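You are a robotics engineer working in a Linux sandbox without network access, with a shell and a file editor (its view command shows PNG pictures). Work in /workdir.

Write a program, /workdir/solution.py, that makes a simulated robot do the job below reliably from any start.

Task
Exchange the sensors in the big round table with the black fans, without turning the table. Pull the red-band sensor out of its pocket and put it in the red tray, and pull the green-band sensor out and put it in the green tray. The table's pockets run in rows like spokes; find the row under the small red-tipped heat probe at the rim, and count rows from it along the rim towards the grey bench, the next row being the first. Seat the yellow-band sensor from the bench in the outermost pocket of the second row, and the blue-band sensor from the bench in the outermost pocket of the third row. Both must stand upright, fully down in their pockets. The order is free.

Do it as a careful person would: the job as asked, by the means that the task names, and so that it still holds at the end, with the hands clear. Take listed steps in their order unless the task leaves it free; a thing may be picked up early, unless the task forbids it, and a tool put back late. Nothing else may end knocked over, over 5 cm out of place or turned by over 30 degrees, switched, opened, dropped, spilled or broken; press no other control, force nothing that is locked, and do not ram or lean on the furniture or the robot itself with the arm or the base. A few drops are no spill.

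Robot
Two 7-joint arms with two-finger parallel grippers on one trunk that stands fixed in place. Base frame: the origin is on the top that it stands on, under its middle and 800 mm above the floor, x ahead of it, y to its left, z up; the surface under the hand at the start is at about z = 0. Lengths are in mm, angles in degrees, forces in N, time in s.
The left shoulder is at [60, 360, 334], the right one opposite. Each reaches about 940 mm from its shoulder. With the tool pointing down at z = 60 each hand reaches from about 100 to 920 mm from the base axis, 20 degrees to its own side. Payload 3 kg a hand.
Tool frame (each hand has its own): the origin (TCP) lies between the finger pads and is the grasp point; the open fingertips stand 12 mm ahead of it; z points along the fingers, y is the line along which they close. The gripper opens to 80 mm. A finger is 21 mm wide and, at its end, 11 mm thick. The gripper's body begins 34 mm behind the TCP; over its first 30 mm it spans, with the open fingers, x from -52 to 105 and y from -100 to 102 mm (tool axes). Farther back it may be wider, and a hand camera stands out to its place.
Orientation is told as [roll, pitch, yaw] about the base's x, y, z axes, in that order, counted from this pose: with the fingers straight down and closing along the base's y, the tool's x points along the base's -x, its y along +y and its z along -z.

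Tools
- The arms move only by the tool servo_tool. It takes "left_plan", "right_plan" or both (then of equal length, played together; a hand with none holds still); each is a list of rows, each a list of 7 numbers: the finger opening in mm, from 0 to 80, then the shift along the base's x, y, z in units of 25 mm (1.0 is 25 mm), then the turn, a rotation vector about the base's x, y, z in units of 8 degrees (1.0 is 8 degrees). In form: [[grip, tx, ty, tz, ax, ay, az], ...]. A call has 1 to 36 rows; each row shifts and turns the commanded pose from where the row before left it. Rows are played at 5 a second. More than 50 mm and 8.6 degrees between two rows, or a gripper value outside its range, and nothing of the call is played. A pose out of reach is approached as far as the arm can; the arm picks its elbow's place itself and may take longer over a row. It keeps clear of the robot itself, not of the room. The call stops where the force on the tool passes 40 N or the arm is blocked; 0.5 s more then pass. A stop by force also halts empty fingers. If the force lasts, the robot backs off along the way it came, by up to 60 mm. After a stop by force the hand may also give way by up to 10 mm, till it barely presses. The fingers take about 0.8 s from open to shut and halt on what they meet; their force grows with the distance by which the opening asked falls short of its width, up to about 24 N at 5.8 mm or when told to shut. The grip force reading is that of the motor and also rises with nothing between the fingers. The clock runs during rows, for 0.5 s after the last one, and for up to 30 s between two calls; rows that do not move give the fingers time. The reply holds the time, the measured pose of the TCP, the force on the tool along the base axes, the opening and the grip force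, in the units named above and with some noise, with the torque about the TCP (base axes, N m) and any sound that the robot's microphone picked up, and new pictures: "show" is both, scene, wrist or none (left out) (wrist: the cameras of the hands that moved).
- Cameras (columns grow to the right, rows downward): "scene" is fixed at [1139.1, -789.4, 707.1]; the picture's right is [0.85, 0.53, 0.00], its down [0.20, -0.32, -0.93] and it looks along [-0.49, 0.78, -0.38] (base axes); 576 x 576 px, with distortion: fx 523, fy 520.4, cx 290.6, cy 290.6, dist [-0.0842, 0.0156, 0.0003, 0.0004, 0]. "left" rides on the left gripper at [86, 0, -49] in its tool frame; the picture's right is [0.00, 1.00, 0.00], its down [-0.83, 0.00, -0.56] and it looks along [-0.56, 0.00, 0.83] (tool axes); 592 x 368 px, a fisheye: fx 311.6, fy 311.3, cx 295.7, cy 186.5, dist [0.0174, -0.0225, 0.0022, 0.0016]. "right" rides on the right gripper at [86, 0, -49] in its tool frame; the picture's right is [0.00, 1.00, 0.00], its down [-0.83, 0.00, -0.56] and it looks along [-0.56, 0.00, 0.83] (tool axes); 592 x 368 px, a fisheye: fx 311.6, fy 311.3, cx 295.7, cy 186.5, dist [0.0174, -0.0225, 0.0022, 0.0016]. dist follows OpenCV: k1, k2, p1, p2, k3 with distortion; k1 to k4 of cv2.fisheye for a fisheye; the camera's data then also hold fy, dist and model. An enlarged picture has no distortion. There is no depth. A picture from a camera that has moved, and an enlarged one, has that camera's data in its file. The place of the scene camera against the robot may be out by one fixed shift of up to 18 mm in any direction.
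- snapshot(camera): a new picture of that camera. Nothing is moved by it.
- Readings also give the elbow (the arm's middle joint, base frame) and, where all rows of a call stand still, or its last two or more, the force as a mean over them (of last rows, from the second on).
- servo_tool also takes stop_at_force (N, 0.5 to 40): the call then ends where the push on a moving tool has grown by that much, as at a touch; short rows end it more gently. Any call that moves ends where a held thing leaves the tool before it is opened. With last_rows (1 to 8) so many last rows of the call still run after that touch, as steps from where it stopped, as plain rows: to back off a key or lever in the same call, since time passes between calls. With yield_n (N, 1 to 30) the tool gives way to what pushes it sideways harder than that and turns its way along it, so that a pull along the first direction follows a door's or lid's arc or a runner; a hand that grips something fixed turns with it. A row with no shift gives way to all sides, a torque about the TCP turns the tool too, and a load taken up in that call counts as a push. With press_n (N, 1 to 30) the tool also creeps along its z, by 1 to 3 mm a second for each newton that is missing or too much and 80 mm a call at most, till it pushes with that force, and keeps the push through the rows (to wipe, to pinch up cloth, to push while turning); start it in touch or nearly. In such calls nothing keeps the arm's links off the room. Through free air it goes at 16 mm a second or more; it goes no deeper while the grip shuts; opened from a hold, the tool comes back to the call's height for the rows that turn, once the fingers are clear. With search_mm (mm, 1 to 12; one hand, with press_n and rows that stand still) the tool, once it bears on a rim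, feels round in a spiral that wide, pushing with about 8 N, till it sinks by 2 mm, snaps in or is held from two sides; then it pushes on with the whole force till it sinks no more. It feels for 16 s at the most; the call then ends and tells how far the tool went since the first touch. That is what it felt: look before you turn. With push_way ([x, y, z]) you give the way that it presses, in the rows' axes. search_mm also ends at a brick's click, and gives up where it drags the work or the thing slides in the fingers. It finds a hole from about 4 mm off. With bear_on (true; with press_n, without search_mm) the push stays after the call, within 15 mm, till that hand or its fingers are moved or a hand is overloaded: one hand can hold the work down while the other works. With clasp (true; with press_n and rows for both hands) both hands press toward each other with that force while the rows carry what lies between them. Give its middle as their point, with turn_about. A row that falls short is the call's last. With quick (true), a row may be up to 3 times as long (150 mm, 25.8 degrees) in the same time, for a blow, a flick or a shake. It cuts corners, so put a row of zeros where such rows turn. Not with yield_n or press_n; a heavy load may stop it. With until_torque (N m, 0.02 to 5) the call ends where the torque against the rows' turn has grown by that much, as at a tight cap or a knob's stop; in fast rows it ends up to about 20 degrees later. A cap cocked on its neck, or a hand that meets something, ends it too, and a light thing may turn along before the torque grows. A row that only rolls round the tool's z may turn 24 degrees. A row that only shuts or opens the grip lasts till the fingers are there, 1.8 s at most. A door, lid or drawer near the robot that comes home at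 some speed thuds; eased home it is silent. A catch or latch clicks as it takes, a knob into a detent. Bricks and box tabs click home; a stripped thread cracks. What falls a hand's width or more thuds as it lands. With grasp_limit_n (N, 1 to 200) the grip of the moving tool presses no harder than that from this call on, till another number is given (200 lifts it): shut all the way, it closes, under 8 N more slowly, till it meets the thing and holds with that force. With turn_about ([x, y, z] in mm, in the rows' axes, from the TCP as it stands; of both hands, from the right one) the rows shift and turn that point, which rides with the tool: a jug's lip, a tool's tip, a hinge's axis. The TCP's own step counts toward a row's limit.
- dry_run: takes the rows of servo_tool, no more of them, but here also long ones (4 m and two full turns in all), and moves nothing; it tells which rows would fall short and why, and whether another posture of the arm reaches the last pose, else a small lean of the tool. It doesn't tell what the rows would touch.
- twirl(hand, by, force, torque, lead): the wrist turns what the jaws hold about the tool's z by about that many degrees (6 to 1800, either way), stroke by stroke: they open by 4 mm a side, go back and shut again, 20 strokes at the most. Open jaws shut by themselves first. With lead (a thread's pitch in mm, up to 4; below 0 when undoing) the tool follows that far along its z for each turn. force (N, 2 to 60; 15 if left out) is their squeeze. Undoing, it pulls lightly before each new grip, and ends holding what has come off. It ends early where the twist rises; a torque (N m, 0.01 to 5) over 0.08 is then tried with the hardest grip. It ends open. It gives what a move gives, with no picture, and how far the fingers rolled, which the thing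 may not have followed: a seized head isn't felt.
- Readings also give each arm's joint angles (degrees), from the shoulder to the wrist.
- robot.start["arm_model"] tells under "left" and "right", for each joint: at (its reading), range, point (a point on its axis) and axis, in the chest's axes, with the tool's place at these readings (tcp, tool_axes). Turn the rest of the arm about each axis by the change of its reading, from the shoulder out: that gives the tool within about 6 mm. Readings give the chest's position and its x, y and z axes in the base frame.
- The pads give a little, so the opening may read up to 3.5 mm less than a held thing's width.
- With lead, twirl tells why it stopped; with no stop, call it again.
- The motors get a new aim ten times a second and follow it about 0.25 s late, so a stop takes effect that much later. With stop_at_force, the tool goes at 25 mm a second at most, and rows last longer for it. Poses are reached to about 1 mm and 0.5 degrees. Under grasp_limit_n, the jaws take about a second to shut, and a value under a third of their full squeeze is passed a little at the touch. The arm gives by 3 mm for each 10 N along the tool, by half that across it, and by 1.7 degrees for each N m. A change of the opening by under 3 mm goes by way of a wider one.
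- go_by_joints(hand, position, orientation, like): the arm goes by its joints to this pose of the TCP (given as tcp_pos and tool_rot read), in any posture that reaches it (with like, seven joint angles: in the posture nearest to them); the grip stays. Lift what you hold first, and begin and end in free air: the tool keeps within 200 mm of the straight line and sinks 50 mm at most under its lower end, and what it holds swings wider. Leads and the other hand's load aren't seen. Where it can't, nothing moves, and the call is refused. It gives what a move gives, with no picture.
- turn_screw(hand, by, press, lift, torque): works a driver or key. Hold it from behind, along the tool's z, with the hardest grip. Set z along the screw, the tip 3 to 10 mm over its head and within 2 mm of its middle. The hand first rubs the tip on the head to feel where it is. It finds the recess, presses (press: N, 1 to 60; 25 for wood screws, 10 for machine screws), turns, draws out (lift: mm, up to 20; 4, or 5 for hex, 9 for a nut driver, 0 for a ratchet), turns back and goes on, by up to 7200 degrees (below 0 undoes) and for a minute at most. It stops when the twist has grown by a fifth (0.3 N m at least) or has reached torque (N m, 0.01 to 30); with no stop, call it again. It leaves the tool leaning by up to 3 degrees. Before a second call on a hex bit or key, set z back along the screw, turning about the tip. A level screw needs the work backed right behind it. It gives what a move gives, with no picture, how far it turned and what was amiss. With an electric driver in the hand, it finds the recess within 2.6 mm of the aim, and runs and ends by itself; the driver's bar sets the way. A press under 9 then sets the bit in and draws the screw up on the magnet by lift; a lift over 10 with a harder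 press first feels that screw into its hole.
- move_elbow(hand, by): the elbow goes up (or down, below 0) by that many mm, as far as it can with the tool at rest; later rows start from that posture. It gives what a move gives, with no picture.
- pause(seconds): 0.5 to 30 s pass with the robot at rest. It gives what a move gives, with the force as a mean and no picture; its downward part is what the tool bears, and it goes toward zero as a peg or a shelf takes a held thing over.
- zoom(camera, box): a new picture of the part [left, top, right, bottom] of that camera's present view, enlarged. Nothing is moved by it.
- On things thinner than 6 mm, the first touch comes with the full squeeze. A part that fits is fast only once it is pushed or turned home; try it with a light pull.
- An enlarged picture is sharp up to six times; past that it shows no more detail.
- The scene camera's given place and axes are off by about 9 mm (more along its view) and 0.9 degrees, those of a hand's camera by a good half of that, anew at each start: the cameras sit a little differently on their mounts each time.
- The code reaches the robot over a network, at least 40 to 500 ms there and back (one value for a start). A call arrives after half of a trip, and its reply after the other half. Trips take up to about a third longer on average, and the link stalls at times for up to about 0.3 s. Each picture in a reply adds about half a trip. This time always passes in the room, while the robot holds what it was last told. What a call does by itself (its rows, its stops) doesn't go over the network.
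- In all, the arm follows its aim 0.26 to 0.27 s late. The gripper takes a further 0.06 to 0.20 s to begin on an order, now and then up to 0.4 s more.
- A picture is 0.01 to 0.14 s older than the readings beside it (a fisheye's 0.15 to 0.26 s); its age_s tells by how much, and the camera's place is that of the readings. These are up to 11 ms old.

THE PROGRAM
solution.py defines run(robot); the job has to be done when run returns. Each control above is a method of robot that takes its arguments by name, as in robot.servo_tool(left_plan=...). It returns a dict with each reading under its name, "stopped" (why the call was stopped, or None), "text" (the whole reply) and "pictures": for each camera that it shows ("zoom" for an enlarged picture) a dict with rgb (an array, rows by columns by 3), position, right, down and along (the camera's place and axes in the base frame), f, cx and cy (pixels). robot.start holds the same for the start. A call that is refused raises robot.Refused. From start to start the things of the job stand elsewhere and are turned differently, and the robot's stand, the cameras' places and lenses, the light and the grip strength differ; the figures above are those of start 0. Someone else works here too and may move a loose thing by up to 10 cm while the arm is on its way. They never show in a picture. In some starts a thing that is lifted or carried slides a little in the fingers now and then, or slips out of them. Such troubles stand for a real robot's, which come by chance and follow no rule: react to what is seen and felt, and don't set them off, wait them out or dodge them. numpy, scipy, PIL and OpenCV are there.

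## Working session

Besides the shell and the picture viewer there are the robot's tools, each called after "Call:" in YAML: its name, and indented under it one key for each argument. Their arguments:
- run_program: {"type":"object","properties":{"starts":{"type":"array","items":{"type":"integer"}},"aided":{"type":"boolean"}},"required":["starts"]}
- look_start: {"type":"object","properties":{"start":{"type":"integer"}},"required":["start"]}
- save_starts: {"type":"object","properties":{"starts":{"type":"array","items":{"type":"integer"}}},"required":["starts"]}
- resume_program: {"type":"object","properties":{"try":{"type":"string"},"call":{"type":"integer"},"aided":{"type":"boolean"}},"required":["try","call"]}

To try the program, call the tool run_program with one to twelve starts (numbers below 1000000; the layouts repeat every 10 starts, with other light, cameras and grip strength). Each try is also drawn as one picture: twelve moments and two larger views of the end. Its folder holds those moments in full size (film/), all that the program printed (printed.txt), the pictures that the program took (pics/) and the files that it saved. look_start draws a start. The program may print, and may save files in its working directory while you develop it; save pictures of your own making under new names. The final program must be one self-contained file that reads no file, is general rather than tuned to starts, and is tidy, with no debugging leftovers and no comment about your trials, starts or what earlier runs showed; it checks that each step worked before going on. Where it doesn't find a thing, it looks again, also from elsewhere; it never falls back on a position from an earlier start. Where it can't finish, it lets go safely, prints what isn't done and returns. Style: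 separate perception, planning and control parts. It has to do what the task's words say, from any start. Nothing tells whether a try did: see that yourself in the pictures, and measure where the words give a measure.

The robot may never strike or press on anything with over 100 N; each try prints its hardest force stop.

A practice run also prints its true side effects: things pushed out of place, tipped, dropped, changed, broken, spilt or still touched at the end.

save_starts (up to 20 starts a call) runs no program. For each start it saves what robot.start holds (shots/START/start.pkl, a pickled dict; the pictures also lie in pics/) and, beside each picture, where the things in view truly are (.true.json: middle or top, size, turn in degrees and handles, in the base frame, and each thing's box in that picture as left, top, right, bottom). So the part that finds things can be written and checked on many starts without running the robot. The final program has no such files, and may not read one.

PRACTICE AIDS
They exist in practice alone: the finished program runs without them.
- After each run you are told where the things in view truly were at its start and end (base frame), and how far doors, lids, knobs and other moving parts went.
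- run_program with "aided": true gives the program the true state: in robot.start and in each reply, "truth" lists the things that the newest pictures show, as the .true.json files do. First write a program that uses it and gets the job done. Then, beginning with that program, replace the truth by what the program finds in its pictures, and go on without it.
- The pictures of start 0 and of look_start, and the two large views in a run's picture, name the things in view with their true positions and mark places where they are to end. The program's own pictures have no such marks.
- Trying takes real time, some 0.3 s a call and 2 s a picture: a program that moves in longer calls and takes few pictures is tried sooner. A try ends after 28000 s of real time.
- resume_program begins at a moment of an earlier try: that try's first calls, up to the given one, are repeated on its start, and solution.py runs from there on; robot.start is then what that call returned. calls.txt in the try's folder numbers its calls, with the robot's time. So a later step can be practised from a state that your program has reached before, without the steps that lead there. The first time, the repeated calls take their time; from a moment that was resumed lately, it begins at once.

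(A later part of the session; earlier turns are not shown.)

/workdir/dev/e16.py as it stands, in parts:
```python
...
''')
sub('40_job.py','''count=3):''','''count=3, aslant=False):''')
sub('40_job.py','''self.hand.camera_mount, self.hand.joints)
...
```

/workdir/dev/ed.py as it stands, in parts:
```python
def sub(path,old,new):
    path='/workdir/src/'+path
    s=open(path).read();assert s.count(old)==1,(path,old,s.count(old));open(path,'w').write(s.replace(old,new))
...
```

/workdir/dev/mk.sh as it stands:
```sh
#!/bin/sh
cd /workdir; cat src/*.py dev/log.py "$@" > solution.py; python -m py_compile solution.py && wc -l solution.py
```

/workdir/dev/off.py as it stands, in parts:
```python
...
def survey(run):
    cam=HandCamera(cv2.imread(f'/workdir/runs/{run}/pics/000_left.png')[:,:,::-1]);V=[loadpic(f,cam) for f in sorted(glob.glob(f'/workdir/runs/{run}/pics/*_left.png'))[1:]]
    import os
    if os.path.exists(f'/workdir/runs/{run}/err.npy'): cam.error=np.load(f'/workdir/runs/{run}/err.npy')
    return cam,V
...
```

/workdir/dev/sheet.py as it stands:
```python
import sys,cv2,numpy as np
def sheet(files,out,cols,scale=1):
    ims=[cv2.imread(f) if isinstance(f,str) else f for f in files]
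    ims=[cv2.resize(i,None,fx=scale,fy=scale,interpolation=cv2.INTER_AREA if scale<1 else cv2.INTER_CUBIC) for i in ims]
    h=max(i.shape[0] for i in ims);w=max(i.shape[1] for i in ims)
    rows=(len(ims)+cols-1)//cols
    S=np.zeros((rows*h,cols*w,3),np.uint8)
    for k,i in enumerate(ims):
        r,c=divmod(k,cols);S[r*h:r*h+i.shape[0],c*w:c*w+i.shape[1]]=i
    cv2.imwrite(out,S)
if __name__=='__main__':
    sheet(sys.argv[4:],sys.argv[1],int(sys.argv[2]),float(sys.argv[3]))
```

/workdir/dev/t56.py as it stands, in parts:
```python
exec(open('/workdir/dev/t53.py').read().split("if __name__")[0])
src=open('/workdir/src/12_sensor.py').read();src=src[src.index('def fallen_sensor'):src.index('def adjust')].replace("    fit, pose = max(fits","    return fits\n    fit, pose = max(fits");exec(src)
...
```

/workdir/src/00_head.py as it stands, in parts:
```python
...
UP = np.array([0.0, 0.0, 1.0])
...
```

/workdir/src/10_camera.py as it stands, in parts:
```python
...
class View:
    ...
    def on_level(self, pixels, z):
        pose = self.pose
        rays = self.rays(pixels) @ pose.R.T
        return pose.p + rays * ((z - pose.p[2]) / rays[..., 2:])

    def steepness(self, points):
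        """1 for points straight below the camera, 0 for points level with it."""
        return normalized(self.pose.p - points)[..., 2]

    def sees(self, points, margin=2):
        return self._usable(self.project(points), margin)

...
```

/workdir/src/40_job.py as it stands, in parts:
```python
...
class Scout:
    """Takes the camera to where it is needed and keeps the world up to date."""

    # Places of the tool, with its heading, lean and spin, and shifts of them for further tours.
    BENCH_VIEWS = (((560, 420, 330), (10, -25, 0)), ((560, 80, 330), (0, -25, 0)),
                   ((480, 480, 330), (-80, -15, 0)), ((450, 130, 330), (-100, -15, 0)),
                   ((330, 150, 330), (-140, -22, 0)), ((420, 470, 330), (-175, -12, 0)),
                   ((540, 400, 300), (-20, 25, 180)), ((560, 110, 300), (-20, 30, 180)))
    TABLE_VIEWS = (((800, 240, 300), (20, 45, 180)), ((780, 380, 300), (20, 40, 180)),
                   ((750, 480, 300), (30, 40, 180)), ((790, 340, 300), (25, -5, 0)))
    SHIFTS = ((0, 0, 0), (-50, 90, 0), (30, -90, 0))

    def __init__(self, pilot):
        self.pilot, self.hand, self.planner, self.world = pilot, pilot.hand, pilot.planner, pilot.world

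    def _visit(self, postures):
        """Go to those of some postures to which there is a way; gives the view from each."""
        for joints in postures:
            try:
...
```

```bash
cd /workdir && cat > dev/t58.py <<'EOF'
exec(open('dev/off.py').read())
cam,V=survey('028_start90');V=V[:8]
xs=np.arange(60,720,40);ys=np.arange(700,-220,-50)
def sens(p): return sum(bool(v.sees(p+36*UP,12) and v.steepness(p+36*UP)>0.7 and np.abs(v.on_level(v.centre,36)-p)[:2].max()<370) for v in V)
ring=np.array([[70*np.cos(a),70*np.sin(a),z] for a in np.arange(0,6.28,.4) for z in(0,30)])
def tray(p): return sum(bool(v.sees(p+ring,2).mean()>.9 and v.steepness(p+ring).min()>0.45) for v in V)
print('     ',' '.join(f'{x:3d}' for x in xs))
for y in ys: print(f'{y:5d}',' '.join(f'{sens(np.array([x,y,0.]))}/{tray(np.array([x,y,0.]))}' for x in xs))
EOF
OMP_NUM_THREADS=1 python3 dev/t58.py
```

```text
       60 100 140 180 220 260 300 340 380 420 460 500 540 580 620 660 700
  700 0/0 0/0 0/0 0/0 1/0 1/1 2/2 2/2 2/2 2/2 2/2 2/2 3/1 2/1 2/1 1/1 1/1
  650 0/0 0/0 0/0 0/0 1/0 1/1 2/1 2/2 2/2 2/2 2/2 2/2 3/1 3/2 3/1 2/1 2/1
  600 0/0 0/0 1/0 2/1 2/1 2/1 3/1 3/2 4/2 3/2 3/2 3/1 4/2 3/4 3/2 2/2 2/2
  550 0/2 0/2 2/3 2/3 2/3 2/2 2/2 3/2 4/3 4/3 4/3 4/2 4/2 3/4 3/5 3/3 3/3
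  500 0/3 0/3 2/3 3/3 3/3 3/3 3/2 4/3 4/5 4/5 4/5 4/4 4/4 3/5 3/5 3/5 3/5
  450 0/3 0/3 3/3 3/3 3/3 3/3 3/3 4/4 4/5 4/5 4/5 4/5 4/4 3/4 3/5 3/5 3/4
  400 0/3 1/3 3/3 3/3 3/3 3/3 4/3 5/3 6/4 5/5 5/5 5/5 5/4 5/4 5/5 5/4 5/4
  350 1/4 1/4 2/3 4/3 4/3 3/3 4/3 5/3 6/3 5/5 5/5 5/5 5/4 5/4 5/5 5/3 4/2
  300 1/2 1/3 2/3 3/3 4/3 4/2 4/2 5/2 5/4 7/4 5/5 5/5 5/4 6/4 5/4 5/3 3/1
  250 0/2 1/2 2/3 2/2 2/2 3/2 3/3 4/3 6/3 8/5 8/5 7/5 7/5 7/4 6/4 6/1 3/1
  200 0/2 1/2 2/1 2/2 2/2 3/2 3/3 4/3 7/3 8/7 8/8 8/7 7/7 7/6 5/6 5/2 4/2
  150 0/2 0/1 2/1 2/2 2/2 2/2 2/3 4/3 7/4 7/7 7/8 7/8 7/7 7/6 6/6 5/4 4/3
  100 1/1 1/1 2/2 2/2 2/2 2/3 2/4 2/4 5/4 6/7 6/7 6/7 6/7 6/7 6/5 5/4 4/4
   50 1/1 1/2 2/2 2/2 2/3 2/4 2/4 3/4 4/4 5/6 5/6 6/7 6/6 6/6 5/6 5/4 3/4
    0 0/0 1/0 1/2 2/2 2/3 2/2 2/3 2/3 3/3 3/5 4/5 4/6 4/6 4/6 4/5 4/5 3/5
  -50 0/0 0/0 1/0 1/2 1/2 2/1 2/1 2/1 3/1 3/4 4/4 4/5 4/5 4/5 4/3 4/2 3/3
 -100 0/0 0/0 0/0 1/0 1/1 1/0 1/0 2/1 4/2 4/2 4/3 4/4 4/3 3/3 2/3 2/2 1/1
 -150 0/0 0/0 0/0 0/0 1/0 0/0 0/1 2/1 3/2 4/3 4/4 4/4 3/3 2/3 2/2 2/2 1/0
 -200 0/0 0/0 0/0 0/0 0/0 0/0 0/0 1/2 1/3 2/3 2/4 2/3 2/3 2/3 2/3 2/1 2/0
```

```bash
cd /workdir && python3 - <<'EOF'
import sys; sys.path.insert(0,'/workdir/dev')
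from ed import *
sub('40_job.py','(-50, 90, 0), (30, -90, 0))','(-50, 90, 0), (-50, -100, 0))')
EOF
cat > dev/tour.py <<'EOF'
Scout.SHIFTS=Scout.SHIFTS[::-1]
EOF
sh dev/mk.sh dev/tour.py
```

```text
1963 solution.py
```

Call:
run_program:
  starts: [111,115,117]

```text
start 111: the program ran to its end; ended at 369 s after 179 calls; force stops 0; side effects: none; picture: runs/029_start111/film.png
truly, at the start (base frame, mm): red-band sensor middle [961.0, 304.0, 142.0], turned -41.0 degrees; red sorting tray middle [389.0, 123.0, 15.0], turned 100.0 degrees; green-band sensor middle [820.0, 521.0, 142.0], turned -70.0 degrees; green sorting tray middle [157.0, 7.0, 15.0], turned 87.0 degrees; yellow-band sensor middle [583.0, 355.0, 18.0], turned -32.0 degrees; fifth outer pocket top [901.0, 367.0, 124.0], turned -142.0 degrees; blue-band sensor middle [605.0, 230.0, 18.0], turned 18.0 degrees; fourth outer pocket top [853.0, 440.0, 124.0], turned -152.0 degrees; main switch middle [518.0, -30.0, 65.0], turned to 90.0 degrees (shut 0.0, open 90.0); fan switch middle [518.0, -95.0, 65.0], turned to 0.0 degrees (shut 0.0, open 120.0); belt switch middle [518.0, -163.0, 65.0], turned to 0.0 degrees (shut -50.0, open 50.0); pocket bar middle [315.0, 370.0, 6.0], turned -90.0 degrees; table direction switch middle [518.0, -230.0, 65.0], turned to 0.0 degrees (shut 0.0, open 90.0); bench scale middle [335.0, -85.0, 9.0], turned -90.0 degrees; reset button middle [579.0, -235.0, 57.0], slid to -0.0 (shut 0.0, open 4.0); pocket bar middle [245.0, 370.0, 6.0], turned -90.0 degrees
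truly, at the end (base frame, mm): red-band sensor middle [387.0, 120.0, 10.0], turned -108.0 degrees; red sorting tray middle [389.0, 123.0, 15.0], turned 100.0 degrees; green-band sensor middle [153.0, 11.0, 10.0], turned -108.0 degrees; green sorting tray middle [157.0, 7.0, 15.0], turned 87.0 degrees; yellow-band sensor middle [902.0, 367.0, 142.0], turned 129.0 degrees; fifth outer pocket top [901.0, 367.0, 124.0], turned -142.0 degrees; blue-band sensor middle [853.0, 440.0, 142.0], turned -62.0 degrees; fourth outer pocket top [853.0, 440.0, 124.0], turned -152.0 degrees; tester contact arm middle [442.0, -392.0, 99.0], turned to 150.0 degrees (shut 0.0, open 150.0); home button middle [518.0, -333.0, 57.0], slid to -0.0 (shut 0.0, open 4.0); test button middle [442.0, -528.0, 42.0], slid to -0.0 (shut 0.0, open 4.0); work carrier middle [279.0, -320.0, 37.0], turned -90.0 degrees; index button middle [518.0, -287.0, 57.0], slid to -0.0 (shut 0.0, open 4.0); sensor tester middle [460.0, -485.0, 46.0], turned -90.0 degrees; emergency stop button middle [600.0, -310.0, 80.0], slid to 0.0 (shut 0.0, open 8.0); table direction switch middle [518.0, -230.0, 65.0], turned to 0.0 degrees (shut 0.0, open 90.0)
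truly, parts that move: main switch turns from 0 (shut) to 90 (open) degrees: 90 at the start, 90 to 90 on the way, 90 at the end; fan switch turns from 0 (shut) to 120 (open) degrees: 0 at the start, 0 to 0 on the way, 0 at the end; belt switch turns from -50 (shut) to 50 (open) degrees: 0 at the start, 0 to 0 on the way, 0 at the end; table direction switch turns from 0 (shut) to 90 (open) degrees: 0 at the start, 0 to 0 on the way, 0 at the end; reset button slides from 0 (shut) to 4 (open) mm: -0 at the start, -0 to -0 on the way, -0 at the end; tester contact arm turns from 0 (shut) to 150 (open) degrees: 150 at the start, 150 to 150 on the way, 150 at the end; home button slides from 0 (shut) to 4 (open) mm: -0 at the start, -0 to -0 on the way, -0 at the end; test button slides from 0 (shut) to 4 (open) mm: -0 at the start, -0 to -0 on the way, -0 at the end
Done: red-band sensor in its tray.
Done: green-band sensor in its tray.
Done: yellow-band sensor seated in row 2.
Done: blue-band sensor seated in row 3.

start 115: the program ran to its end; ended at 348 s after 177 calls; force stops 0; side effects: none; picture: runs/029_start115/film.png
truly, at the start (base frame, mm): red-band sensor middle [961.0, 204.0, 142.0], turned -41.0 degrees; red sorting tray middle [481.0, 125.0, 15.0], turned 82.0 degrees; green-band sensor middle [819.0, 421.0, 142.0], turned -70.0 degrees; green sorting tray middle [379.0, -21.0, 15.0], turned 151.0 degrees; yellow-band sensor middle [418.0, 370.0, 18.0], turned -160.0 degrees; fifth outer pocket top [901.0, 267.0, 124.0], turned -142.0 degrees; blue-band sensor middle [443.0, 232.0, 18.0], turned 26.0 degrees; fourth outer pocket top [853.0, 340.0, 124.0], turned -152.0 degrees; main switch middle [518.0, -130.0, 65.0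], turned to 90.0 degrees (shut 0.0, open 90.0); work carrier middle [560.0, 691.0, 93.0], turned -155.0 degrees; fan switch middle [518.0, -195.0, 65.0], turned to 0.0 degrees (shut 0.0, open 120.0); fan impeller middle [913.0, 518.0, 209.0], turned to -0.0 degrees (shut 0.0, open 360.0); belt switch middle [518.0, -263.0, 65.0], turned to 0.0 degrees (shut -50.0, open 50.0); round fan middle [913.0, 518.0, 203.0], turned -170.0 degrees; bench scale middle [335.0, -185.0, 9.0], turned -90.0 degrees
truly, at the end (base frame, mm): red-band sensor middle [489.0, 126.0, 10.0], turned 63.0 degrees; red sorting tray middle [481.0, 125.0, 15.0], turned 82.0 degrees; green-band sensor middle [386.0, -15.0, 10.0], turned 122.0 degrees; green sorting tray middle [379.0, -21.0, 15.0], turned 151.0 degrees; yellow-band sensor middle [900.0, 267.0, 142.0], turned 129.0 degrees; fifth outer pocket top [901.0, 267.0, 124.0], turned -142.0 degrees; blue-band sensor middle [853.0, 340.0, 142.0], turned -62.0 degrees; fourth outer pocket top [853.0, 340.0, 124.0], turned -152.0 degrees; tester contact arm middle [442.0, -492.0, 99.0], turned to 150.0 degrees (shut 0.0, open 150.0); home button middle [518.0, -433.0, 57.0], slid to -0.0 (shut 0.0, open 4.0); index button middle [518.0, -387.0, 57.0], slid to -0.0 (shut 0.0, open 4.0); table direction switch middle [518.0, -330.0, 65.0], turned to 0.0 degrees (shut 0.0, open 90.0); work carrier middle [279.0, -420.0, 37.0], turned -90.0 degrees; work carrier middle [560.0, 691.0, 93.0], turned -155.0 degrees; emergency stop button middle [600.0, -410.0, 80.0], slid to 0.0 (shut 0.0, open 8.0); belt switch middle [518.0, -263.0, 65.0], turned to 0.0 degrees (shut -50.0, open 50.0)
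truly, parts that move: main switch turns from 0 (shut) to 90 (open) degrees: 90 at the start, 90 to 90 on the way, 90 at the end; fan switch turns from 0 (shut) to 120 (open) degrees: 0 at the start, 0 to 0 on the way, 0 at the end; fan impeller turns from 0 (shut) to 360 (open) degrees: -0 at the start, -0 to -0 on the way, 0 at the end; belt switch turns from -50 (shut) to 50 (open) degrees: 0 at the start, 0 to 0 on the way, 0 at the end; tester contact arm turns from 0 (shut) to 150 (open) degrees: 150 at the start, 150 to 150 on the way, 150 at the end; home button slides from 0 (shut) to 4 (open) mm: -0 at the start, -0 to -0 on the way, -0 at the end; index button slides from 0 (shut) to 4 (open) mm: -0 at the start, -0 to -0 on the way, -0 at the end; table direction switch turns from 0 (shut) to 90 (open) degrees: 0 at the start, 0 to 0 on the way, 0 at the end
Done: red-band sensor in its tray.
Done: green-band sensor in its tray.
Done: yellow-band sensor seated in row 2.
Done: blue-band sensor seated in row 3.

start 117: the program ran to its end; ended at 394 s after 192 calls; force stops 0; side effects: none; picture: runs/029_start117/film.png
truly, at the start (base frame, mm): red-band sensor middle [961.0, 354.0, 142.0], turned -41.0 degrees; red sorting tray middle [547.0, 133.0, 16.0], turned -149.0 degrees; green-band sensor middle [820.0, 571.0, 142.0], turned -70.0 degrees; green sorting tray middle [115.0, 159.0, 15.0], turned 113.0 degrees; yellow-band sensor middle [349.0, 222.0, 18.0], turned -42.0 degrees; fifth outer pocket top [901.0, 417.0, 124.0], turned -142.0 degrees; blue-band sensor middle [326.0, 562.0, 18.0], turned 5.0 degrees; fourth outer pocket top [853.0, 490.0, 124.0], turned -152.0 degrees; main switch middle [518.0, 20.0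, 65.0], turned to 90.0 degrees (shut 0.0, open 90.0); fan switch middle [518.0, -45.0, 65.0], turned to 0.0 degrees (shut 0.0, open 120.0); belt switch middle [518.0, -113.0, 65.0], turned to 0.0 degrees (shut -50.0, open 50.0); table direction switch middle [518.0, -180.0, 65.0], turned to 0.0 degrees (shut 0.0, open 90.0); bench scale middle [335.0, -35.0, 9.0], turned -90.0 degrees; pocket bar middle [315.0, 420.0, 6.0], turned -90.0 degrees; reset button middle [579.0, -185.0, 57.0], slid to -0.0 (shut 0.0, open 4.0); index button middle [518.0, -237.0, 57.0], slid to -0.0 (shut 0.0, open 4.0)
truly, at the end (base frame, mm): red-band sensor middle [550.0, 135.0, 11.0], turned 6.0 degrees; red sorting tray middle [547.0, 133.0, 16.0], turned -149.0 degrees; green-band sensor middle [121.0, 152.0, 10.0], turned 23.0 degrees; green sorting tray middle [115.0, 159.0, 15.0], turned 113.0 degrees; yellow-band sensor middle [901.0, 417.0, 142.0], turned 129.0 degrees; fifth outer pocket top [901.0, 417.0, 124.0], turned -142.0 degrees; blue-band sensor middle [852.0, 490.0, 142.0], turned 118.0 degrees; fourth outer pocket top [853.0, 490.0, 124.0], turned -152.0 degrees; tester contact arm middle [442.0, -342.0, 99.0], turned to 150.0 degrees (shut 0.0, open 150.0); test button middle [442.0, -478.0, 42.0], slid to -0.0 (shut 0.0, open 4.0); sensor tester middle [460.0, -435.0, 46.0], turned -90.0 degrees; home button middle [518.0, -283.0, 57.0], slid to -0.0 (shut 0.0, open 4.0); work carrier middle [279.0, -270.0, 37.0], turned -90.0 degrees; index button middle [518.0, -237.0, 57.0], slid to -0.0 (shut 0.0, open 4.0); emergency stop button middle [600.0, -260.0, 80.0], slid to 0.0 (shut 0.0, open 8.0); folded cleaning cloth middle [290.0, -500.0, 8.0], turned -90.0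 degrees
truly, parts that move: main switch turns from 0 (shut) to 90 (open) degrees: 90 at the start, 90 to 90 on the way, 90 at the end; fan switch turns from 0 (shut) to 120 (open) degrees: 0 at the start, 0 to 0 on the way, 0 at the end; belt switch turns from -50 (shut) to 50 (open) degrees: 0 at the start, 0 to 0 on the way, 0 at the end; table direction switch turns from 0 (shut) to 90 (open) degrees: 0 at the start, 0 to 0 on the way, 0 at the end; reset button slides from 0 (shut) to 4 (open) mm: -0 at the start, -0 to -0 on the way, -0 at the end; index button slides from 0 (shut) to 4 (open) mm: -0 at the start, -0 to -0 on the way, -0 at the end; tester contact arm turns from 0 (shut) to 150 (open) degrees: 150 at the start, 150 to 150 on the way, 150 at the end; test button slides from 0 (shut) to 4 (open) mm: -0 at the start, -0 to -0 on the way, -0 at the end
Done: red-band sensor in its tray.
Done: green-band sensor in its tray.
Done: yellow-band sensor seated in row 2.
Done: blue-band sensor seated in row 3.
```

```bash
cd /workdir && cat src/*.py > solution.py && python3 -m py_compile solution.py && cp solution.py dev/final_v1.py && wc -l solution.py && python3 dev/lint.py; echo "--- leftovers:"; grep -nEi "open\(|pickle|np\.(save|load)|imread|imwrite|truth|LOG|debug|todo|layout|start [0-9]|sleep" solution.py | grep -v "np.log\|logs"; echo "--- comments:"; grep -n "#" solution.py | cut -c1-150
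```

```text
1906 solution.py
unused run
unused numpy
no doc: []
1907
--- leftovers:
--- comments:
19:# The job: the sensors that go to the tray of their colour, and the row from the probe for each new one.
23:# A sensor. Its frame: origin under its foot, x along its wide side, z up.
26:MOUTH_HALF = (8.97, 3.27)       # opening of the white connector on top
27:SHELL_HALF = (10.5, 4.8)        # outside of that connector
30:# Its parts from the bottom up: lower and upper end, half sizes, and how square the outline is.
34:# The round table.
38:POCKET_HALF = (16.6, 8.15)      # at the top of the chamfer
45:# A tray.
60:# =============================================================== geometry
178:# ============================================================= perception
368:                # A white wall that shows beside an edge blurs it, unless the wall shows broadly.
485:        return head_on      # only from there does the connector hide the band
693:    probe_row: float   # bearing of the row under the probe
846:# =============================================================== planning
851:    LEVER = 200.0  # mm that weigh as much as a radian
944:FINGER_PLAY = 14.0      # by how much the open fingers stand wider than the sensor
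968:    CLUTTER = 15.0      # height of the flat things on the bench that the gripper's body keeps above
969:    TIP_PLAY = 4.0      # room that the fingers count as having when they are just down on the bench
975:        self.last_seen = {}     # where each sensor was last seen or let go
976:        self.spots = []         # places where the bench is known to be flat
977:        self.failures = []      # tool poses that have not worked
1088:    tool: Pose          # in the sensor's frame
1100:    ways = []       # the tool's axes, the height on the sensor, the width and the cost
1118:                # Only the part of the pads that gets down to a lying sensor's middle holds it.
1128:    LEAST, PLENTY = 3.0, 14.0   # room that must be there, and room beyond which more is no gain
1129:    ALOFT = (0.0, 0.0, 0.0, 95.0)  # shoulder and elbow angles at which the wrist is free to turn
1208:            # One that stood on its head is let go aslant, to fall flat.
1284:# ================================================================ control
1383:        self.held = None        # colour of the sensor in the fingers
1384:        self.load = None        # its pose in the tool frame
1385:        self.first_load = None  # the same as it was when the fingers shut
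1386:        self.origin = None      # its pose before it was picked up
1499:# ==================================================================== job
1504:    # Places of the tool, with its heading, lean and spin, and shifts of them for further tours.
1694:        self.troubles = (Trouble, robot.Refused, ValueError)    # the last comes from a fit without usable data
```

Call:
run_program:
  starts: [120,121,122,123,124,125,126,127,128,129,132,139]

```text
start 120: the program ran to its end; ended at 347 s after 201 calls; force stops 0; side effects: none; picture: runs/030_start120/film.png
truly, at the start (base frame, mm): red-band sensor middle [961.0, 304.0, 142.0], turned -41.0 degrees; red sorting tray middle [551.0, 79.0, 16.0], turned 38.0 degrees; green-band sensor middle [820.0, 521.0, 142.0], turned -70.0 degrees; green sorting tray middle [131.0, 170.0, 15.0], turned -67.0 degrees; yellow-band sensor middle [359.0, 236.0, 18.0], turned -78.0 degrees; fifth outer pocket top [901.0, 367.0, 124.0], turned -142.0 degrees; blue-band sensor middle [396.0, 187.0, 18.0], turned 65.0 degrees; fourth outer pocket top [853.0, 440.0, 124.0], turned -152.0 degrees; main switch middle [518.0, -30.0, 65.0], turned to 90.0 degrees (shut 0.0, open 90.0); fan switch middle [518.0, -95.0, 65.0], turned to 0.0 degrees (shut 0.0, open 120.0); belt switch middle [518.0, -163.0, 65.0], turned to 0.0 degrees (shut -50.0, open 50.0); table direction switch middle [518.0, -230.0, 65.0], turned to 0.0 degrees (shut 0.0, open 90.0); reset button middle [579.0, -235.0, 57.0], slid to -0.0 (shut 0.0, open 4.0); pocket bar middle [315.0, 370.0, 6.0], turned -90.0 degrees; bench scale middle [335.0, -85.0, 9.0], turned -90.0 degrees; work carrier middle [560.0, 791.0, 93.0], turned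 -155.0 degrees
truly, at the end (base frame, mm): red-band sensor middle [553.0, 70.0, 11.0], turned 16.0 degrees; red sorting tray middle [551.0, 79.0, 16.0], turned 38.0 degrees; green-band sensor middle [135.0, 172.0, 22.0], turned 84.0 degrees; green sorting tray middle [131.0, 170.0, 15.0], turned -67.0 degrees; yellow-band sensor middle [901.0, 367.0, 142.0], turned 128.0 degrees; fifth outer pocket top [901.0, 367.0, 124.0], turned -142.0 degrees; blue-band sensor middle [853.0, 441.0, 142.0], turned -62.0 degrees; fourth outer pocket top [853.0, 440.0, 124.0], turned -152.0 degrees; tester contact arm middle [442.0, -392.0, 99.0], turned to 150.0 degrees (shut 0.0, open 150.0); home button middle [518.0, -333.0, 57.0], slid to -0.0 (shut 0.0, open 4.0); test button middle [442.0, -528.0, 42.0], slid to -0.0 (shut 0.0, open 4.0); work carrier middle [279.0, -320.0, 37.0], turned -90.0 degrees; index button middle [518.0, -287.0, 57.0], slid to -0.0 (shut 0.0, open 4.0); sensor tester middle [460.0, -485.0, 46.0], turned -90.0 degrees; emergency stop button middle [600.0, -310.0, 80.0], slid to 0.0 (shut 0.0, open 8.0); pocket bar middle [315.0, 370.0, 6.0], turned -90.0 degrees
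truly, parts that move: main switch turns from 0 (shut) to 90 (open) degrees: 90 at the start, 90 to 90 on the way, 90 at the end; fan switch turns from 0 (shut) to 120 (open) degrees: 0 at the start, 0 to 0 on the way, 0 at the end; belt switch turns from -50 (shut) to 50 (open) degrees: 0 at the start, 0 to 0 on the way, 0 at the end; table direction switch turns from 0 (shut) to 90 (open) degrees: 0 at the start, 0 to 0 on the way, 0 at the end; reset button slides from 0 (shut) to 4 (open) mm: -0 at the start, -0 to -0 on the way, -0 at the end; tester contact arm turns from 0 (shut) to 150 (open) degrees: 150 at the start, 150 to 150 on the way, 150 at the end; home button slides from 0 (shut) to 4 (open) mm: -0 at the start, -0 to -0 on the way, -0 at the end; test button slides from 0 (shut) to 4 (open) mm: -0 at the start, -0 to -0 on the way, -0 at the end
yellow-band sensor: the sensor slipped out of the fingers
Done: red-band sensor in its tray.
Done: green-band sensor in its tray.
Done: yellow-band sensor seated in row 2.
Done: blue-band sensor seated in row 3.

start 121: the program ran to its end; ended at 337 s after 187 calls; force stops 0; side effects: none; picture: runs/030_start121/film.png
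truly, at the start (base frame, mm): red-band sensor middle [961.0, 304.0, 142.0], turned -41.0 degrees; red sorting tray middle [389.0, 123.0, 15.0], turned 100.0 degrees; green-band sensor middle [820.0, 521.0, 142.0], turned -70.0 degrees; green sorting tray middle [157.0, 7.0, 15.0], turned 87.0 degrees; yellow-band sensor middle [583.0, 355.0, 18.0], turned -32.0 degrees; fifth outer pocket top [901.0, 367.0, 124.0], turned -142.0 degrees; blue-band sensor middle [605.0, 230.0, 18.0], turned 18.0 degrees; fourth outer pocket top [853.0, 440.0, 124.0], turned -152.0 degrees; main switch middle [518.0, -30.0, 65.0], turned to 90.0 degrees (shut 0.0, open 90.0); fan switch middle [518.0, -95.0, 65.0], turned to 0.0 degrees (shut 0.0, open 120.0); belt switch middle [518.0, -163.0, 65.0], turned to 0.0 degrees (shut -50.0, open 50.0); pocket bar middle [315.0, 370.0, 6.0], turned -90.0 degrees; work carrier middle [560.0, 791.0, 93.0], turned -155.0 degrees; table direction switch middle [518.0, -230.0, 65.0], turned to 0.0 degrees (shut 0.0, open 90.0); reset button middle [579.0, -235.0, 57.0], slid to -0.0 (shut 0.0, open 4.0); pocket bar middle [245.0, 370.0, 6.0], turned -90.0 degrees
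truly, at the end (base frame, mm): red-band sensor middle [396.0, 127.0, 10.0], turned -104.0 degrees; red sorting tray middle [389.0, 123.0, 15.0], turned 100.0 degrees; green-band sensor middle [151.0, 8.0, 10.0], turned -108.0 degrees; green sorting tray middle [157.0, 7.0, 15.0], turned 87.0 degrees; yellow-band sensor middle [900.0, 367.0, 142.0], turned 128.0 degrees; fifth outer pocket top [901.0, 367.0, 124.0], turned -142.0 degrees; blue-band sensor middle [853.0, 441.0, 142.0], turned -62.0 degrees; fourth outer pocket top [853.0, 440.0, 124.0], turned -152.0 degrees; tester contact arm middle [442.0, -392.0, 99.0], turned to 150.0 degrees (shut 0.0, open 150.0); home button middle [518.0, -333.0, 57.0], slid to -0.0 (shut 0.0, open 4.0); test button middle [442.0, -528.0, 42.0], slid to -0.0 (shut 0.0, open 4.0); work carrier middle [279.0, -320.0, 37.0], turned -90.0 degrees; sensor tester middle [460.0, -485.0, 46.0], turned -90.0 degrees; index button middle [518.0, -287.0, 57.0], slid to -0.0 (shut 0.0, open 4.0); emergency stop button middle [600.0, -310.0, 80.0], slid to 0.0 (shut 0.0, open 8.0); table direction switch middle [518.0, -230.0, 65.0], turned to 0.0 degrees (shut 0.0, open 90.0)
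truly, parts that move: main switch turns from 0 (shut) to 90 (open) degrees: 90 at the start, 90 to 90 on the way, 90 at the end; fan switch turns from 0 (shut) to 120 (open) degrees: 0 at the start, 0 to 0 on the way, 0 at the end; belt switch turns from -50 (shut) to 50 (open) degrees: 0 at the start, 0 to 0 on the way, 0 at the end; table direction switch turns from 0 (shut) to 90 (open) degrees: 0 at the start, 0 to 0 on the way, 0 at the end; reset button slides from 0 (shut) to 4 (open) mm: -0 at the start, -0 to -0 on the way, -0 at the end; tester contact arm turns from 0 (shut) to 150 (open) degrees: 150 at the start, 150 to 150 on the way, 150 at the end; home button slides from 0 (shut) to 4 (open) mm: -0 at the start, -0 to -0 on the way, -0 at the end; test button slides from 0 (shut) to 4 (open) mm: -0 at the start, -0 to -0 on the way, -0 at the end
Done: red-band sensor in its tray.
Done: green-band sensor in its tray.
Done: yellow-band sensor seated in row 2.
Done: blue-band sensor seated in row 3.

start 122: the program ran to its end; ended at 398 s after 208 calls; force stops 0; side effects: none; picture: runs/030_start122/film.png
truly, at the start (base frame, mm): red-band sensor middle [961.0, 254.0, 142.0], turned -41.0 degrees; red sorting tray middle [567.0, 112.0, 15.0], turned 132.0 degrees; green-band sensor middle [819.0, 471.0, 142.0], turned -70.0 degrees; green sorting tray middle [345.0, 35.0, 15.0], turned -90.0 degrees; yellow-band sensor middle [412.0, 76.0, 18.0], turned 150.0 degrees; fifth outer pocket top [901.0, 317.0, 124.0], turned -142.0 degrees; blue-band sensor middle [398.0, 170.0, 18.0], turned -105.0 degrees; fourth outer pocket top [853.0, 390.0, 124.0], turned -152.0 degrees; main switch middle [518.0, -80.0, 65.0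], turned to 90.0 degrees (shut 0.0, open 90.0); fan switch middle [518.0, -145.0, 65.0], turned to 0.0 degrees (shut 0.0, open 120.0); belt switch middle [518.0, -213.0, 65.0], turned to 0.0 degrees (shut -50.0, open 50.0); table direction switch middle [518.0, -280.0, 65.0], turned to 0.0 degrees (shut 0.0, open 90.0); reset button middle [579.0, -285.0, 57.0], slid to -0.0 (shut 0.0, open 4.0)
truly, at the end (base frame, mm): red-band sensor middle [569.0, 114.0, 10.0], turned 119.0 degrees; red sorting tray middle [567.0, 112.0, 15.0], turned 132.0 degrees; green-band sensor middle [351.0, 33.0, 10.0], turned 76.0 degrees; green sorting tray middle [346.0, 34.0, 15.0], turned -90.0 degrees; yellow-band sensor middle [899.0, 318.0, 142.0], turned -52.0 degrees; fifth outer pocket top [901.0, 317.0, 124.0], turned -142.0 degrees; blue-band sensor middle [852.0, 390.0, 142.0], turned 118.0 degrees; fourth outer pocket top [853.0, 391.0, 124.0], turned -152.0 degrees; tester contact arm middle [442.0, -442.0, 99.0], turned to 150.0 degrees (shut 0.0, open 150.0); home button middle [518.0, -383.0, 57.0], slid to -0.0 (shut 0.0, open 4.0); index button middle [518.0, -337.0, 57.0], slid to -0.0 (shut 0.0, open 4.0); work carrier middle [279.0, -370.0, 37.0], turned -90.0 degrees; table direction switch middle [518.0, -280.0, 65.0], turned to 0.0 degrees (shut 0.0, open 90.0); emergency stop button middle [600.0, -360.0, 80.0], slid to 0.0 (shut 0.0, open 8.0); test button middle [442.0, -578.0, 42.0], slid to -0.0 (shut 0.0, open 4.0); dusting brush middle [410.0, -342.0, 8.0], turned -90.0 degrees
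truly, parts that move: main switch turns from 0 (shut) to 90 (open) degrees: 90 at the start, 90 to 90 on the way, 90 at the end; fan switch turns from 0 (shut) to 120 (open) degrees: 0 at the start, 0 to 0 on the way, 0 at the end; belt switch turns from -50 (shut) to 50 (open) degrees: 0 at the start, 0 to 0 on the way, 0 at the end; table direction switch turns from 0 (shut) to 90 (open) degrees: 0 at the start, 0 to 0 on the way, 0 at the end; reset button slides from 0 (shut) to 4 (open) mm: -0 at the start, -0 to -0 on the way, -0 at the end; tester contact arm turns from 0 (shut) to 150 (open) degrees: 150 at the start, 150 to 150 on the way, 150 at the end; home button slides from 0 (shut) to 4 (open) mm: -0 at the start, -0 to -0 on the way, -0 at the end; index button slides from 0 (shut) to 4 (open) mm: -0 at the start, -0 to -0 on the way, -0 at the end
yellow-band sensor: it has to be taken hold of in another way
Done: red-band sensor in its tray.
Done: green-band sensor in its tray.
Done: yellow-band sensor seated in row 2.
Done: blue-band sensor seated in row 3.

start 123: the program ran to its end; ended at 1300 s after 1235 calls; force stops 0; side effects: sensor on the floor; picture: runs/030_start123/film.png
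truly, at the start (base frame, mm): red-band sensor middle [961.0, 354.0, 142.0], turned -41.0 degrees; red sorting tray middle [443.0, 214.0, 15.0], turned -166.0 degrees; green-band sensor middle [820.0, 571.0, 142.0], turned -70.0 degrees; green sorting tray middle [120.0, 127.0, 15.0], turned -159.0 degrees; yellow-band sensor middle [367.0, 550.0, 18.0], turned 54.0 degrees; fifth outer pocket top [901.0, 417.0, 124.0], turned -142.0 degrees; blue-band sensor middle [536.0, 491.0, 18.0], turned 95.0 degrees; fourth outer pocket top [853.0, 490.0, 124.0], turned -152.0 degrees; main switch middle [518.0, 20.0, 65.0], turned to 90.0 degrees (shut 0.0, open 90.0); fan switch middle [518.0, -45.0, 65.0], turned to 0.0 degrees (shut 0.0, open 120.0); belt switch middle [518.0, -113.0, 65.0], turned to 0.0 degrees (shut -50.0, open 50.0); table direction switch middle [518.0, -180.0, 65.0], turned to 0.0 degrees (shut 0.0, open 90.0); reset button middle [579.0, -185.0, 57.0], slid to -0.0 (shut 0.0, open 4.0); bench scale middle [335.0, -35.0, 9.0], turned -90.0 degrees; index button middle [518.0, -237.0, 57.0], slid to -0.0 (shut 0.0, open 4.0); emergency stop button middle [600.0, -260.0, 80.0], slid to 0.0 (shut 0.0, open 8.0)
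truly, at the end (base frame, mm): red-band sensor middle [1032.0, 637.0, -794.0], turned -171.0 degrees; red sorting tray middle [443.0, 214.0, 15.0], turned -166.0 degrees; green-band sensor middle [120.0, 123.0, 22.0], turned 37.0 degrees; green sorting tray middle [120.0, 127.0, 15.0], turned -159.0 degrees; yellow-band sensor middle [901.0, 417.0, 142.0], turned -52.0 degrees; fifth outer pocket top [901.0, 417.0, 124.0], turned -142.0 degrees; blue-band sensor middle [853.0, 490.0, 142.0], turned -62.0 degrees; fourth outer pocket top [853.0, 490.0, 124.0], turned -152.0 degrees; tester contact arm middle [442.0, -342.0, 99.0], turned to 150.0 degrees (shut 0.0, open 150.0); test button middle [442.0, -478.0, 42.0], slid to -0.0 (shut 0.0, open 4.0); sensor tester middle [460.0, -435.0, 46.0], turned -90.0 degrees; home button middle [518.0, -283.0, 57.0], slid to -0.0 (shut 0.0, open 4.0); work carrier middle [279.0, -270.0, 37.0], turned -90.0 degrees; index button middle [518.0, -237.0, 57.0], slid to -0.0 (shut 0.0, open 4.0); emergency stop button middle [600.0, -260.0, 80.0], slid to 0.0 (shut 0.0, open 8.0); folded cleaning cloth middle [290.0, -500.0, 8.0], turned -90.0 degrees
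truly, parts that move: main switch turns from 0 (shut) to 90 (open) degrees: 90 at the start, 90 to 90 on the way, 90 at the end; fan switch turns from 0 (shut) to 120 (open) degrees: 0 at the start, 0 to 0 on the way, 0 at the end; belt switch turns from -50 (shut) to 50 (open) degrees: 0 at the start, 0 to 0 on the way, 0 at the end; table direction switch turns from 0 (shut) to 90 (open) degrees: 0 at the start, 0 to 0 on the way, 0 at the end; reset button slides from 0 (shut) to 4 (open) mm: -0 at the start, -0 to -0 on the way, -0 at the end; index button slides from 0 (shut) to 4 (open) mm: -0 at the start, -0 to -0 on the way, -0 at the end; emergency stop button slides from 0 (shut) to 8 (open) mm: 0 at the start, 0 to 0 on the way, 0 at the end; tester contact arm turns from 0 (shut) to 150 (open) degrees: 150 at the start, 150 to 150 on the way, 150 at the end
red-band sensor: the sensor slipped out of the fingers
solution.py:1120: RuntimeWarning: Mean of empty slice.
  tool = tool.shifted((height - holding[:, 2].mean()) * UP)
  ret = ret.dtype.type(ret / rcount)
red-band sensor: the sensor was not found
red-band sensor: the sensor was not found
red-band sensor: the sensor was not found
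NOT DONE: red-band sensor in its tray.
Done: green-band sensor in its tray.
Done: yellow-band sensor seated in row 2.
Done: blue-band sensor seated in row 3.

start 124: the program ran to its end; ended at 388 s after 181 calls; force stops 0; side effects: none; picture: runs/030_start124/film.png
truly, at the start (base frame, mm): red-band sensor middle [961.0, 304.0, 142.0], turned -41.0 degrees; red sorting tray middle [524.0, 119.0, 15.0], turned 47.0 degrees; green-band sensor middle [819.0, 521.0, 142.0], turned -70.0 degrees; green sorting tray middle [375.0, 199.0, 15.0], turned 8.0 degrees; yellow-band sensor middle [628.0, 206.0, 18.0], turned -5.0 degrees; fifth outer pocket top [901.0, 367.0, 124.0], turned -142.0 degrees; blue-band sensor middle [415.0, 297.0, 18.0], turned 133.0 degrees; fourth outer pocket top [853.0, 440.0, 124.0], turned -152.0 degrees; main switch middle [518.0, -30.0, 65.0], turned to 90.0 degrees (shut 0.0, open 90.0); fan switch middle [518.0, -95.0, 65.0], turned to 0.0 degrees (shut 0.0, open 120.0); belt switch middle [518.0, -163.0, 65.0], turned to 0.0 degrees (shut -50.0, open 50.0); table direction switch middle [518.0, -230.0, 65.0], turned to 0.0 degrees (shut 0.0, open 90.0); pocket bar middle [315.0, 370.0, 6.0], turned -90.0 degrees; bench scale middle [335.0, -85.0, 9.0], turned -90.0 degrees; reset button middle [579.0, -235.0, 57.0], slid to -0.0 (shut 0.0, open 4.0); work carrier middle [560.0, 792.0, 93.0], turned -155.0 degrees
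truly, at the end (base frame, mm): red-band sensor middle [523.0, 116.0, 10.0], turned 25.0 degrees; red sorting tray middle [524.0, 119.0, 15.0], turned 47.0 degrees; green-band sensor middle [375.0, 201.0, 10.0], turned 38.0 degrees; green sorting tray middle [375.0, 199.0, 15.0], turned 8.0 degrees; yellow-band sensor middle [901.0, 367.0, 142.0], turned 128.0 degrees; fifth outer pocket top [901.0, 367.0, 124.0], turned -142.0 degrees; blue-band sensor middle [852.0, 441.0, 142.0], turned -62.0 degrees; fourth outer pocket top [853.0, 440.0, 124.0], turned -152.0 degrees; tester contact arm middle [442.0, -392.0, 99.0], turned to 150.0 degrees (shut 0.0, open 150.0); home button middle [518.0, -333.0, 57.0], slid to -0.0 (shut 0.0, open 4.0); test button middle [442.0, -528.0, 42.0], slid to -0.0 (shut 0.0, open 4.0); work carrier middle [279.0, -320.0, 37.0], turned -90.0 degrees; sensor tester middle [460.0, -485.0, 46.0], turned -90.0 degrees; index button middle [518.0, -287.0, 57.0], slid to -0.0 (shut 0.0, open 4.0); emergency stop button middle [600.0, -310.0, 80.0], slid to 0.0 (shut 0.0, open 8.0); table direction switch middle [518.0, -230.0, 65.0], turned to 0.0 degrees (shut 0.0, open 90.0)
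truly, parts that move: main switch turns from 0 (shut) to 90 (open) degrees: 90 at the start, 90 to 90 on the way, 90 at the end; fan switch turns from 0 (shut) to 120 (open) degrees: 0 at the start, 0 to 0 on the way, 0 at the end; belt switch turns from -50 (shut) to 50 (open) degrees: 0 at the start, 0 to 0 on the way, 0 at the end; table direction switch turns from 0 (shut) to 90 (open) degrees: 0 at the start, 0 to 0 on the way, 0 at the end; reset button slides from 0 (shut) to 4 (open) mm: -0 at the start, -0 to -0 on the way, -0 at the end; tester contact arm turns from 0 (shut) to 150 (open) degrees: 150 at the start, 150 to 150 on the way, 150 at the end; home button slides from 0 (shut) to 4 (open) mm: -0 at the start, -0 to -0 on the way, -0 at the end; test button slides from 0 (shut) to 4 (open) mm: -0 at the start, -0 to -0 on the way, -0 at the end
Done: red-band sensor in its tray.
Done: green-band sensor in its tray.
Done: yellow-band sensor seated in row 2.
Done: blue-band sensor seated in row 3.

start 125: the program ran to its end; ended at 435 s after 192 calls; force stops 0; side effects: none; picture: runs/030_start125/film.png
truly, at the start (base frame, mm): red-band sensor middle [961.0, 204.0, 142.0], turned -41.0 degrees; red sorting tray middle [481.0, 125.0, 15.0], turned 82.0 degrees; green-band sensor middle [819.0, 421.0, 142.0], turned -70.0 degrees; green sorting tray middle [379.0, -21.0, 15.0], turned 151.0 degrees; yellow-band sensor middle [418.0, 370.0, 18.0], turned -160.0 degrees; fifth outer pocket top [901.0, 267.0, 124.0], turned -142.0 degrees; blue-band sensor middle [443.0, 232.0, 18.0], turned 26.0 degrees; fourth outer pocket top [853.0, 340.0, 124.0], turned -152.0 degrees; main switch middle [518.0, -130.0, 65.0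], turned to 90.0 degrees (shut 0.0, open 90.0); work carrier middle [560.0, 691.0, 93.0], turned -155.0 degrees; fan switch middle [518.0, -195.0, 65.0], turned to 0.0 degrees (shut 0.0, open 120.0); belt switch middle [518.0, -263.0, 65.0], turned to 0.0 degrees (shut -50.0, open 50.0); pocket bar middle [245.0, 30.0, 6.0], turned -90.0 degrees; bench scale middle [335.0, -185.0, 9.0], turned -90.0 degrees; pocket bar middle [315.0, 270.0, 6.0], turned -90.0 degrees; fan impeller middle [913.0, 518.0, 209.0], turned to -0.0 degrees (shut 0.0, open 360.0)
truly, at the end (base frame, mm): red-band sensor middle [483.0, 120.0, 10.0], turned 73.0 degrees; red sorting tray middle [481.0, 125.0, 15.0], turned 82.0 degrees; green-band sensor middle [384.0, -15.0, 10.0], turned 136.0 degrees; green sorting tray middle [379.0, -21.0, 15.0], turned 151.0 degrees; yellow-band sensor middle [900.0, 267.0, 142.0], turned 129.0 degrees; fifth outer pocket top [901.0, 267.0, 124.0], turned -142.0 degrees; blue-band sensor middle [854.0, 341.0, 142.0], turned -62.0 degrees; fourth outer pocket top [853.0, 340.0, 124.0], turned -152.0 degrees; tester contact arm middle [442.0, -492.0, 99.0], turned to 150.0 degrees (shut 0.0, open 150.0); work carrier middle [560.0, 691.0, 93.0], turned -155.0 degrees; home button middle [518.0, -433.0, 57.0], slid to -0.0 (shut 0.0, open 4.0); index button middle [518.0, -387.0, 57.0], slid to -0.0 (shut 0.0, open 4.0); table direction switch middle [518.0, -330.0, 65.0], turned to 0.0 degrees (shut 0.0, open 90.0); work carrier middle [279.0, -420.0, 37.0], turned -90.0 degrees; emergency stop button middle [600.0, -410.0, 80.0], slid to 0.0 (shut 0.0, open 8.0); belt switch middle [518.0, -263.0, 65.0], turned to 0.0 degrees (shut -50.0, open 50.0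)
truly, parts that move: main switch turns from 0 (shut) to 90 (open) degrees: 90 at the start, 90 to 90 on the way, 90 at the end; fan switch turns from 0 (shut) to 120 (open) degrees: 0 at the start, 0 to 0 on the way, 0 at the end; belt switch turns from -50 (shut) to 50 (open) degrees: 0 at the start, 0 to 0 on the way, 0 at the end; fan impeller turns from 0 (shut) to 360 (open) degrees: -0 at the start, -0 to -0 on the way, 0 at the end; tester contact arm turns from 0 (shut) to 150 (open) degrees: 150 at the start, 150 to 150 on the way, 150 at the end; home button slides from 0 (shut) to 4 (open) mm: -0 at the start, -0 to -0 on the way, -0 at the end; index button slides from 0 (shut) to 4 (open) mm: -0 at the start, -0 to -0 on the way, -0 at the end; table direction switch turns from 0 (shut) to 90 (open) degrees: 0 at the start, 0 to 0 on the way, 0 at the end
Done: red-band sensor in its tray.
Done: green-band sensor in its tray.
Done: yellow-band sensor seated in row 2.
Done: blue-band sensor seated in row 3.

start 126: the program ran to its end; ended at 326 s after 182 calls; force stops 0; side effects: none; picture: runs/030_start126/film.png
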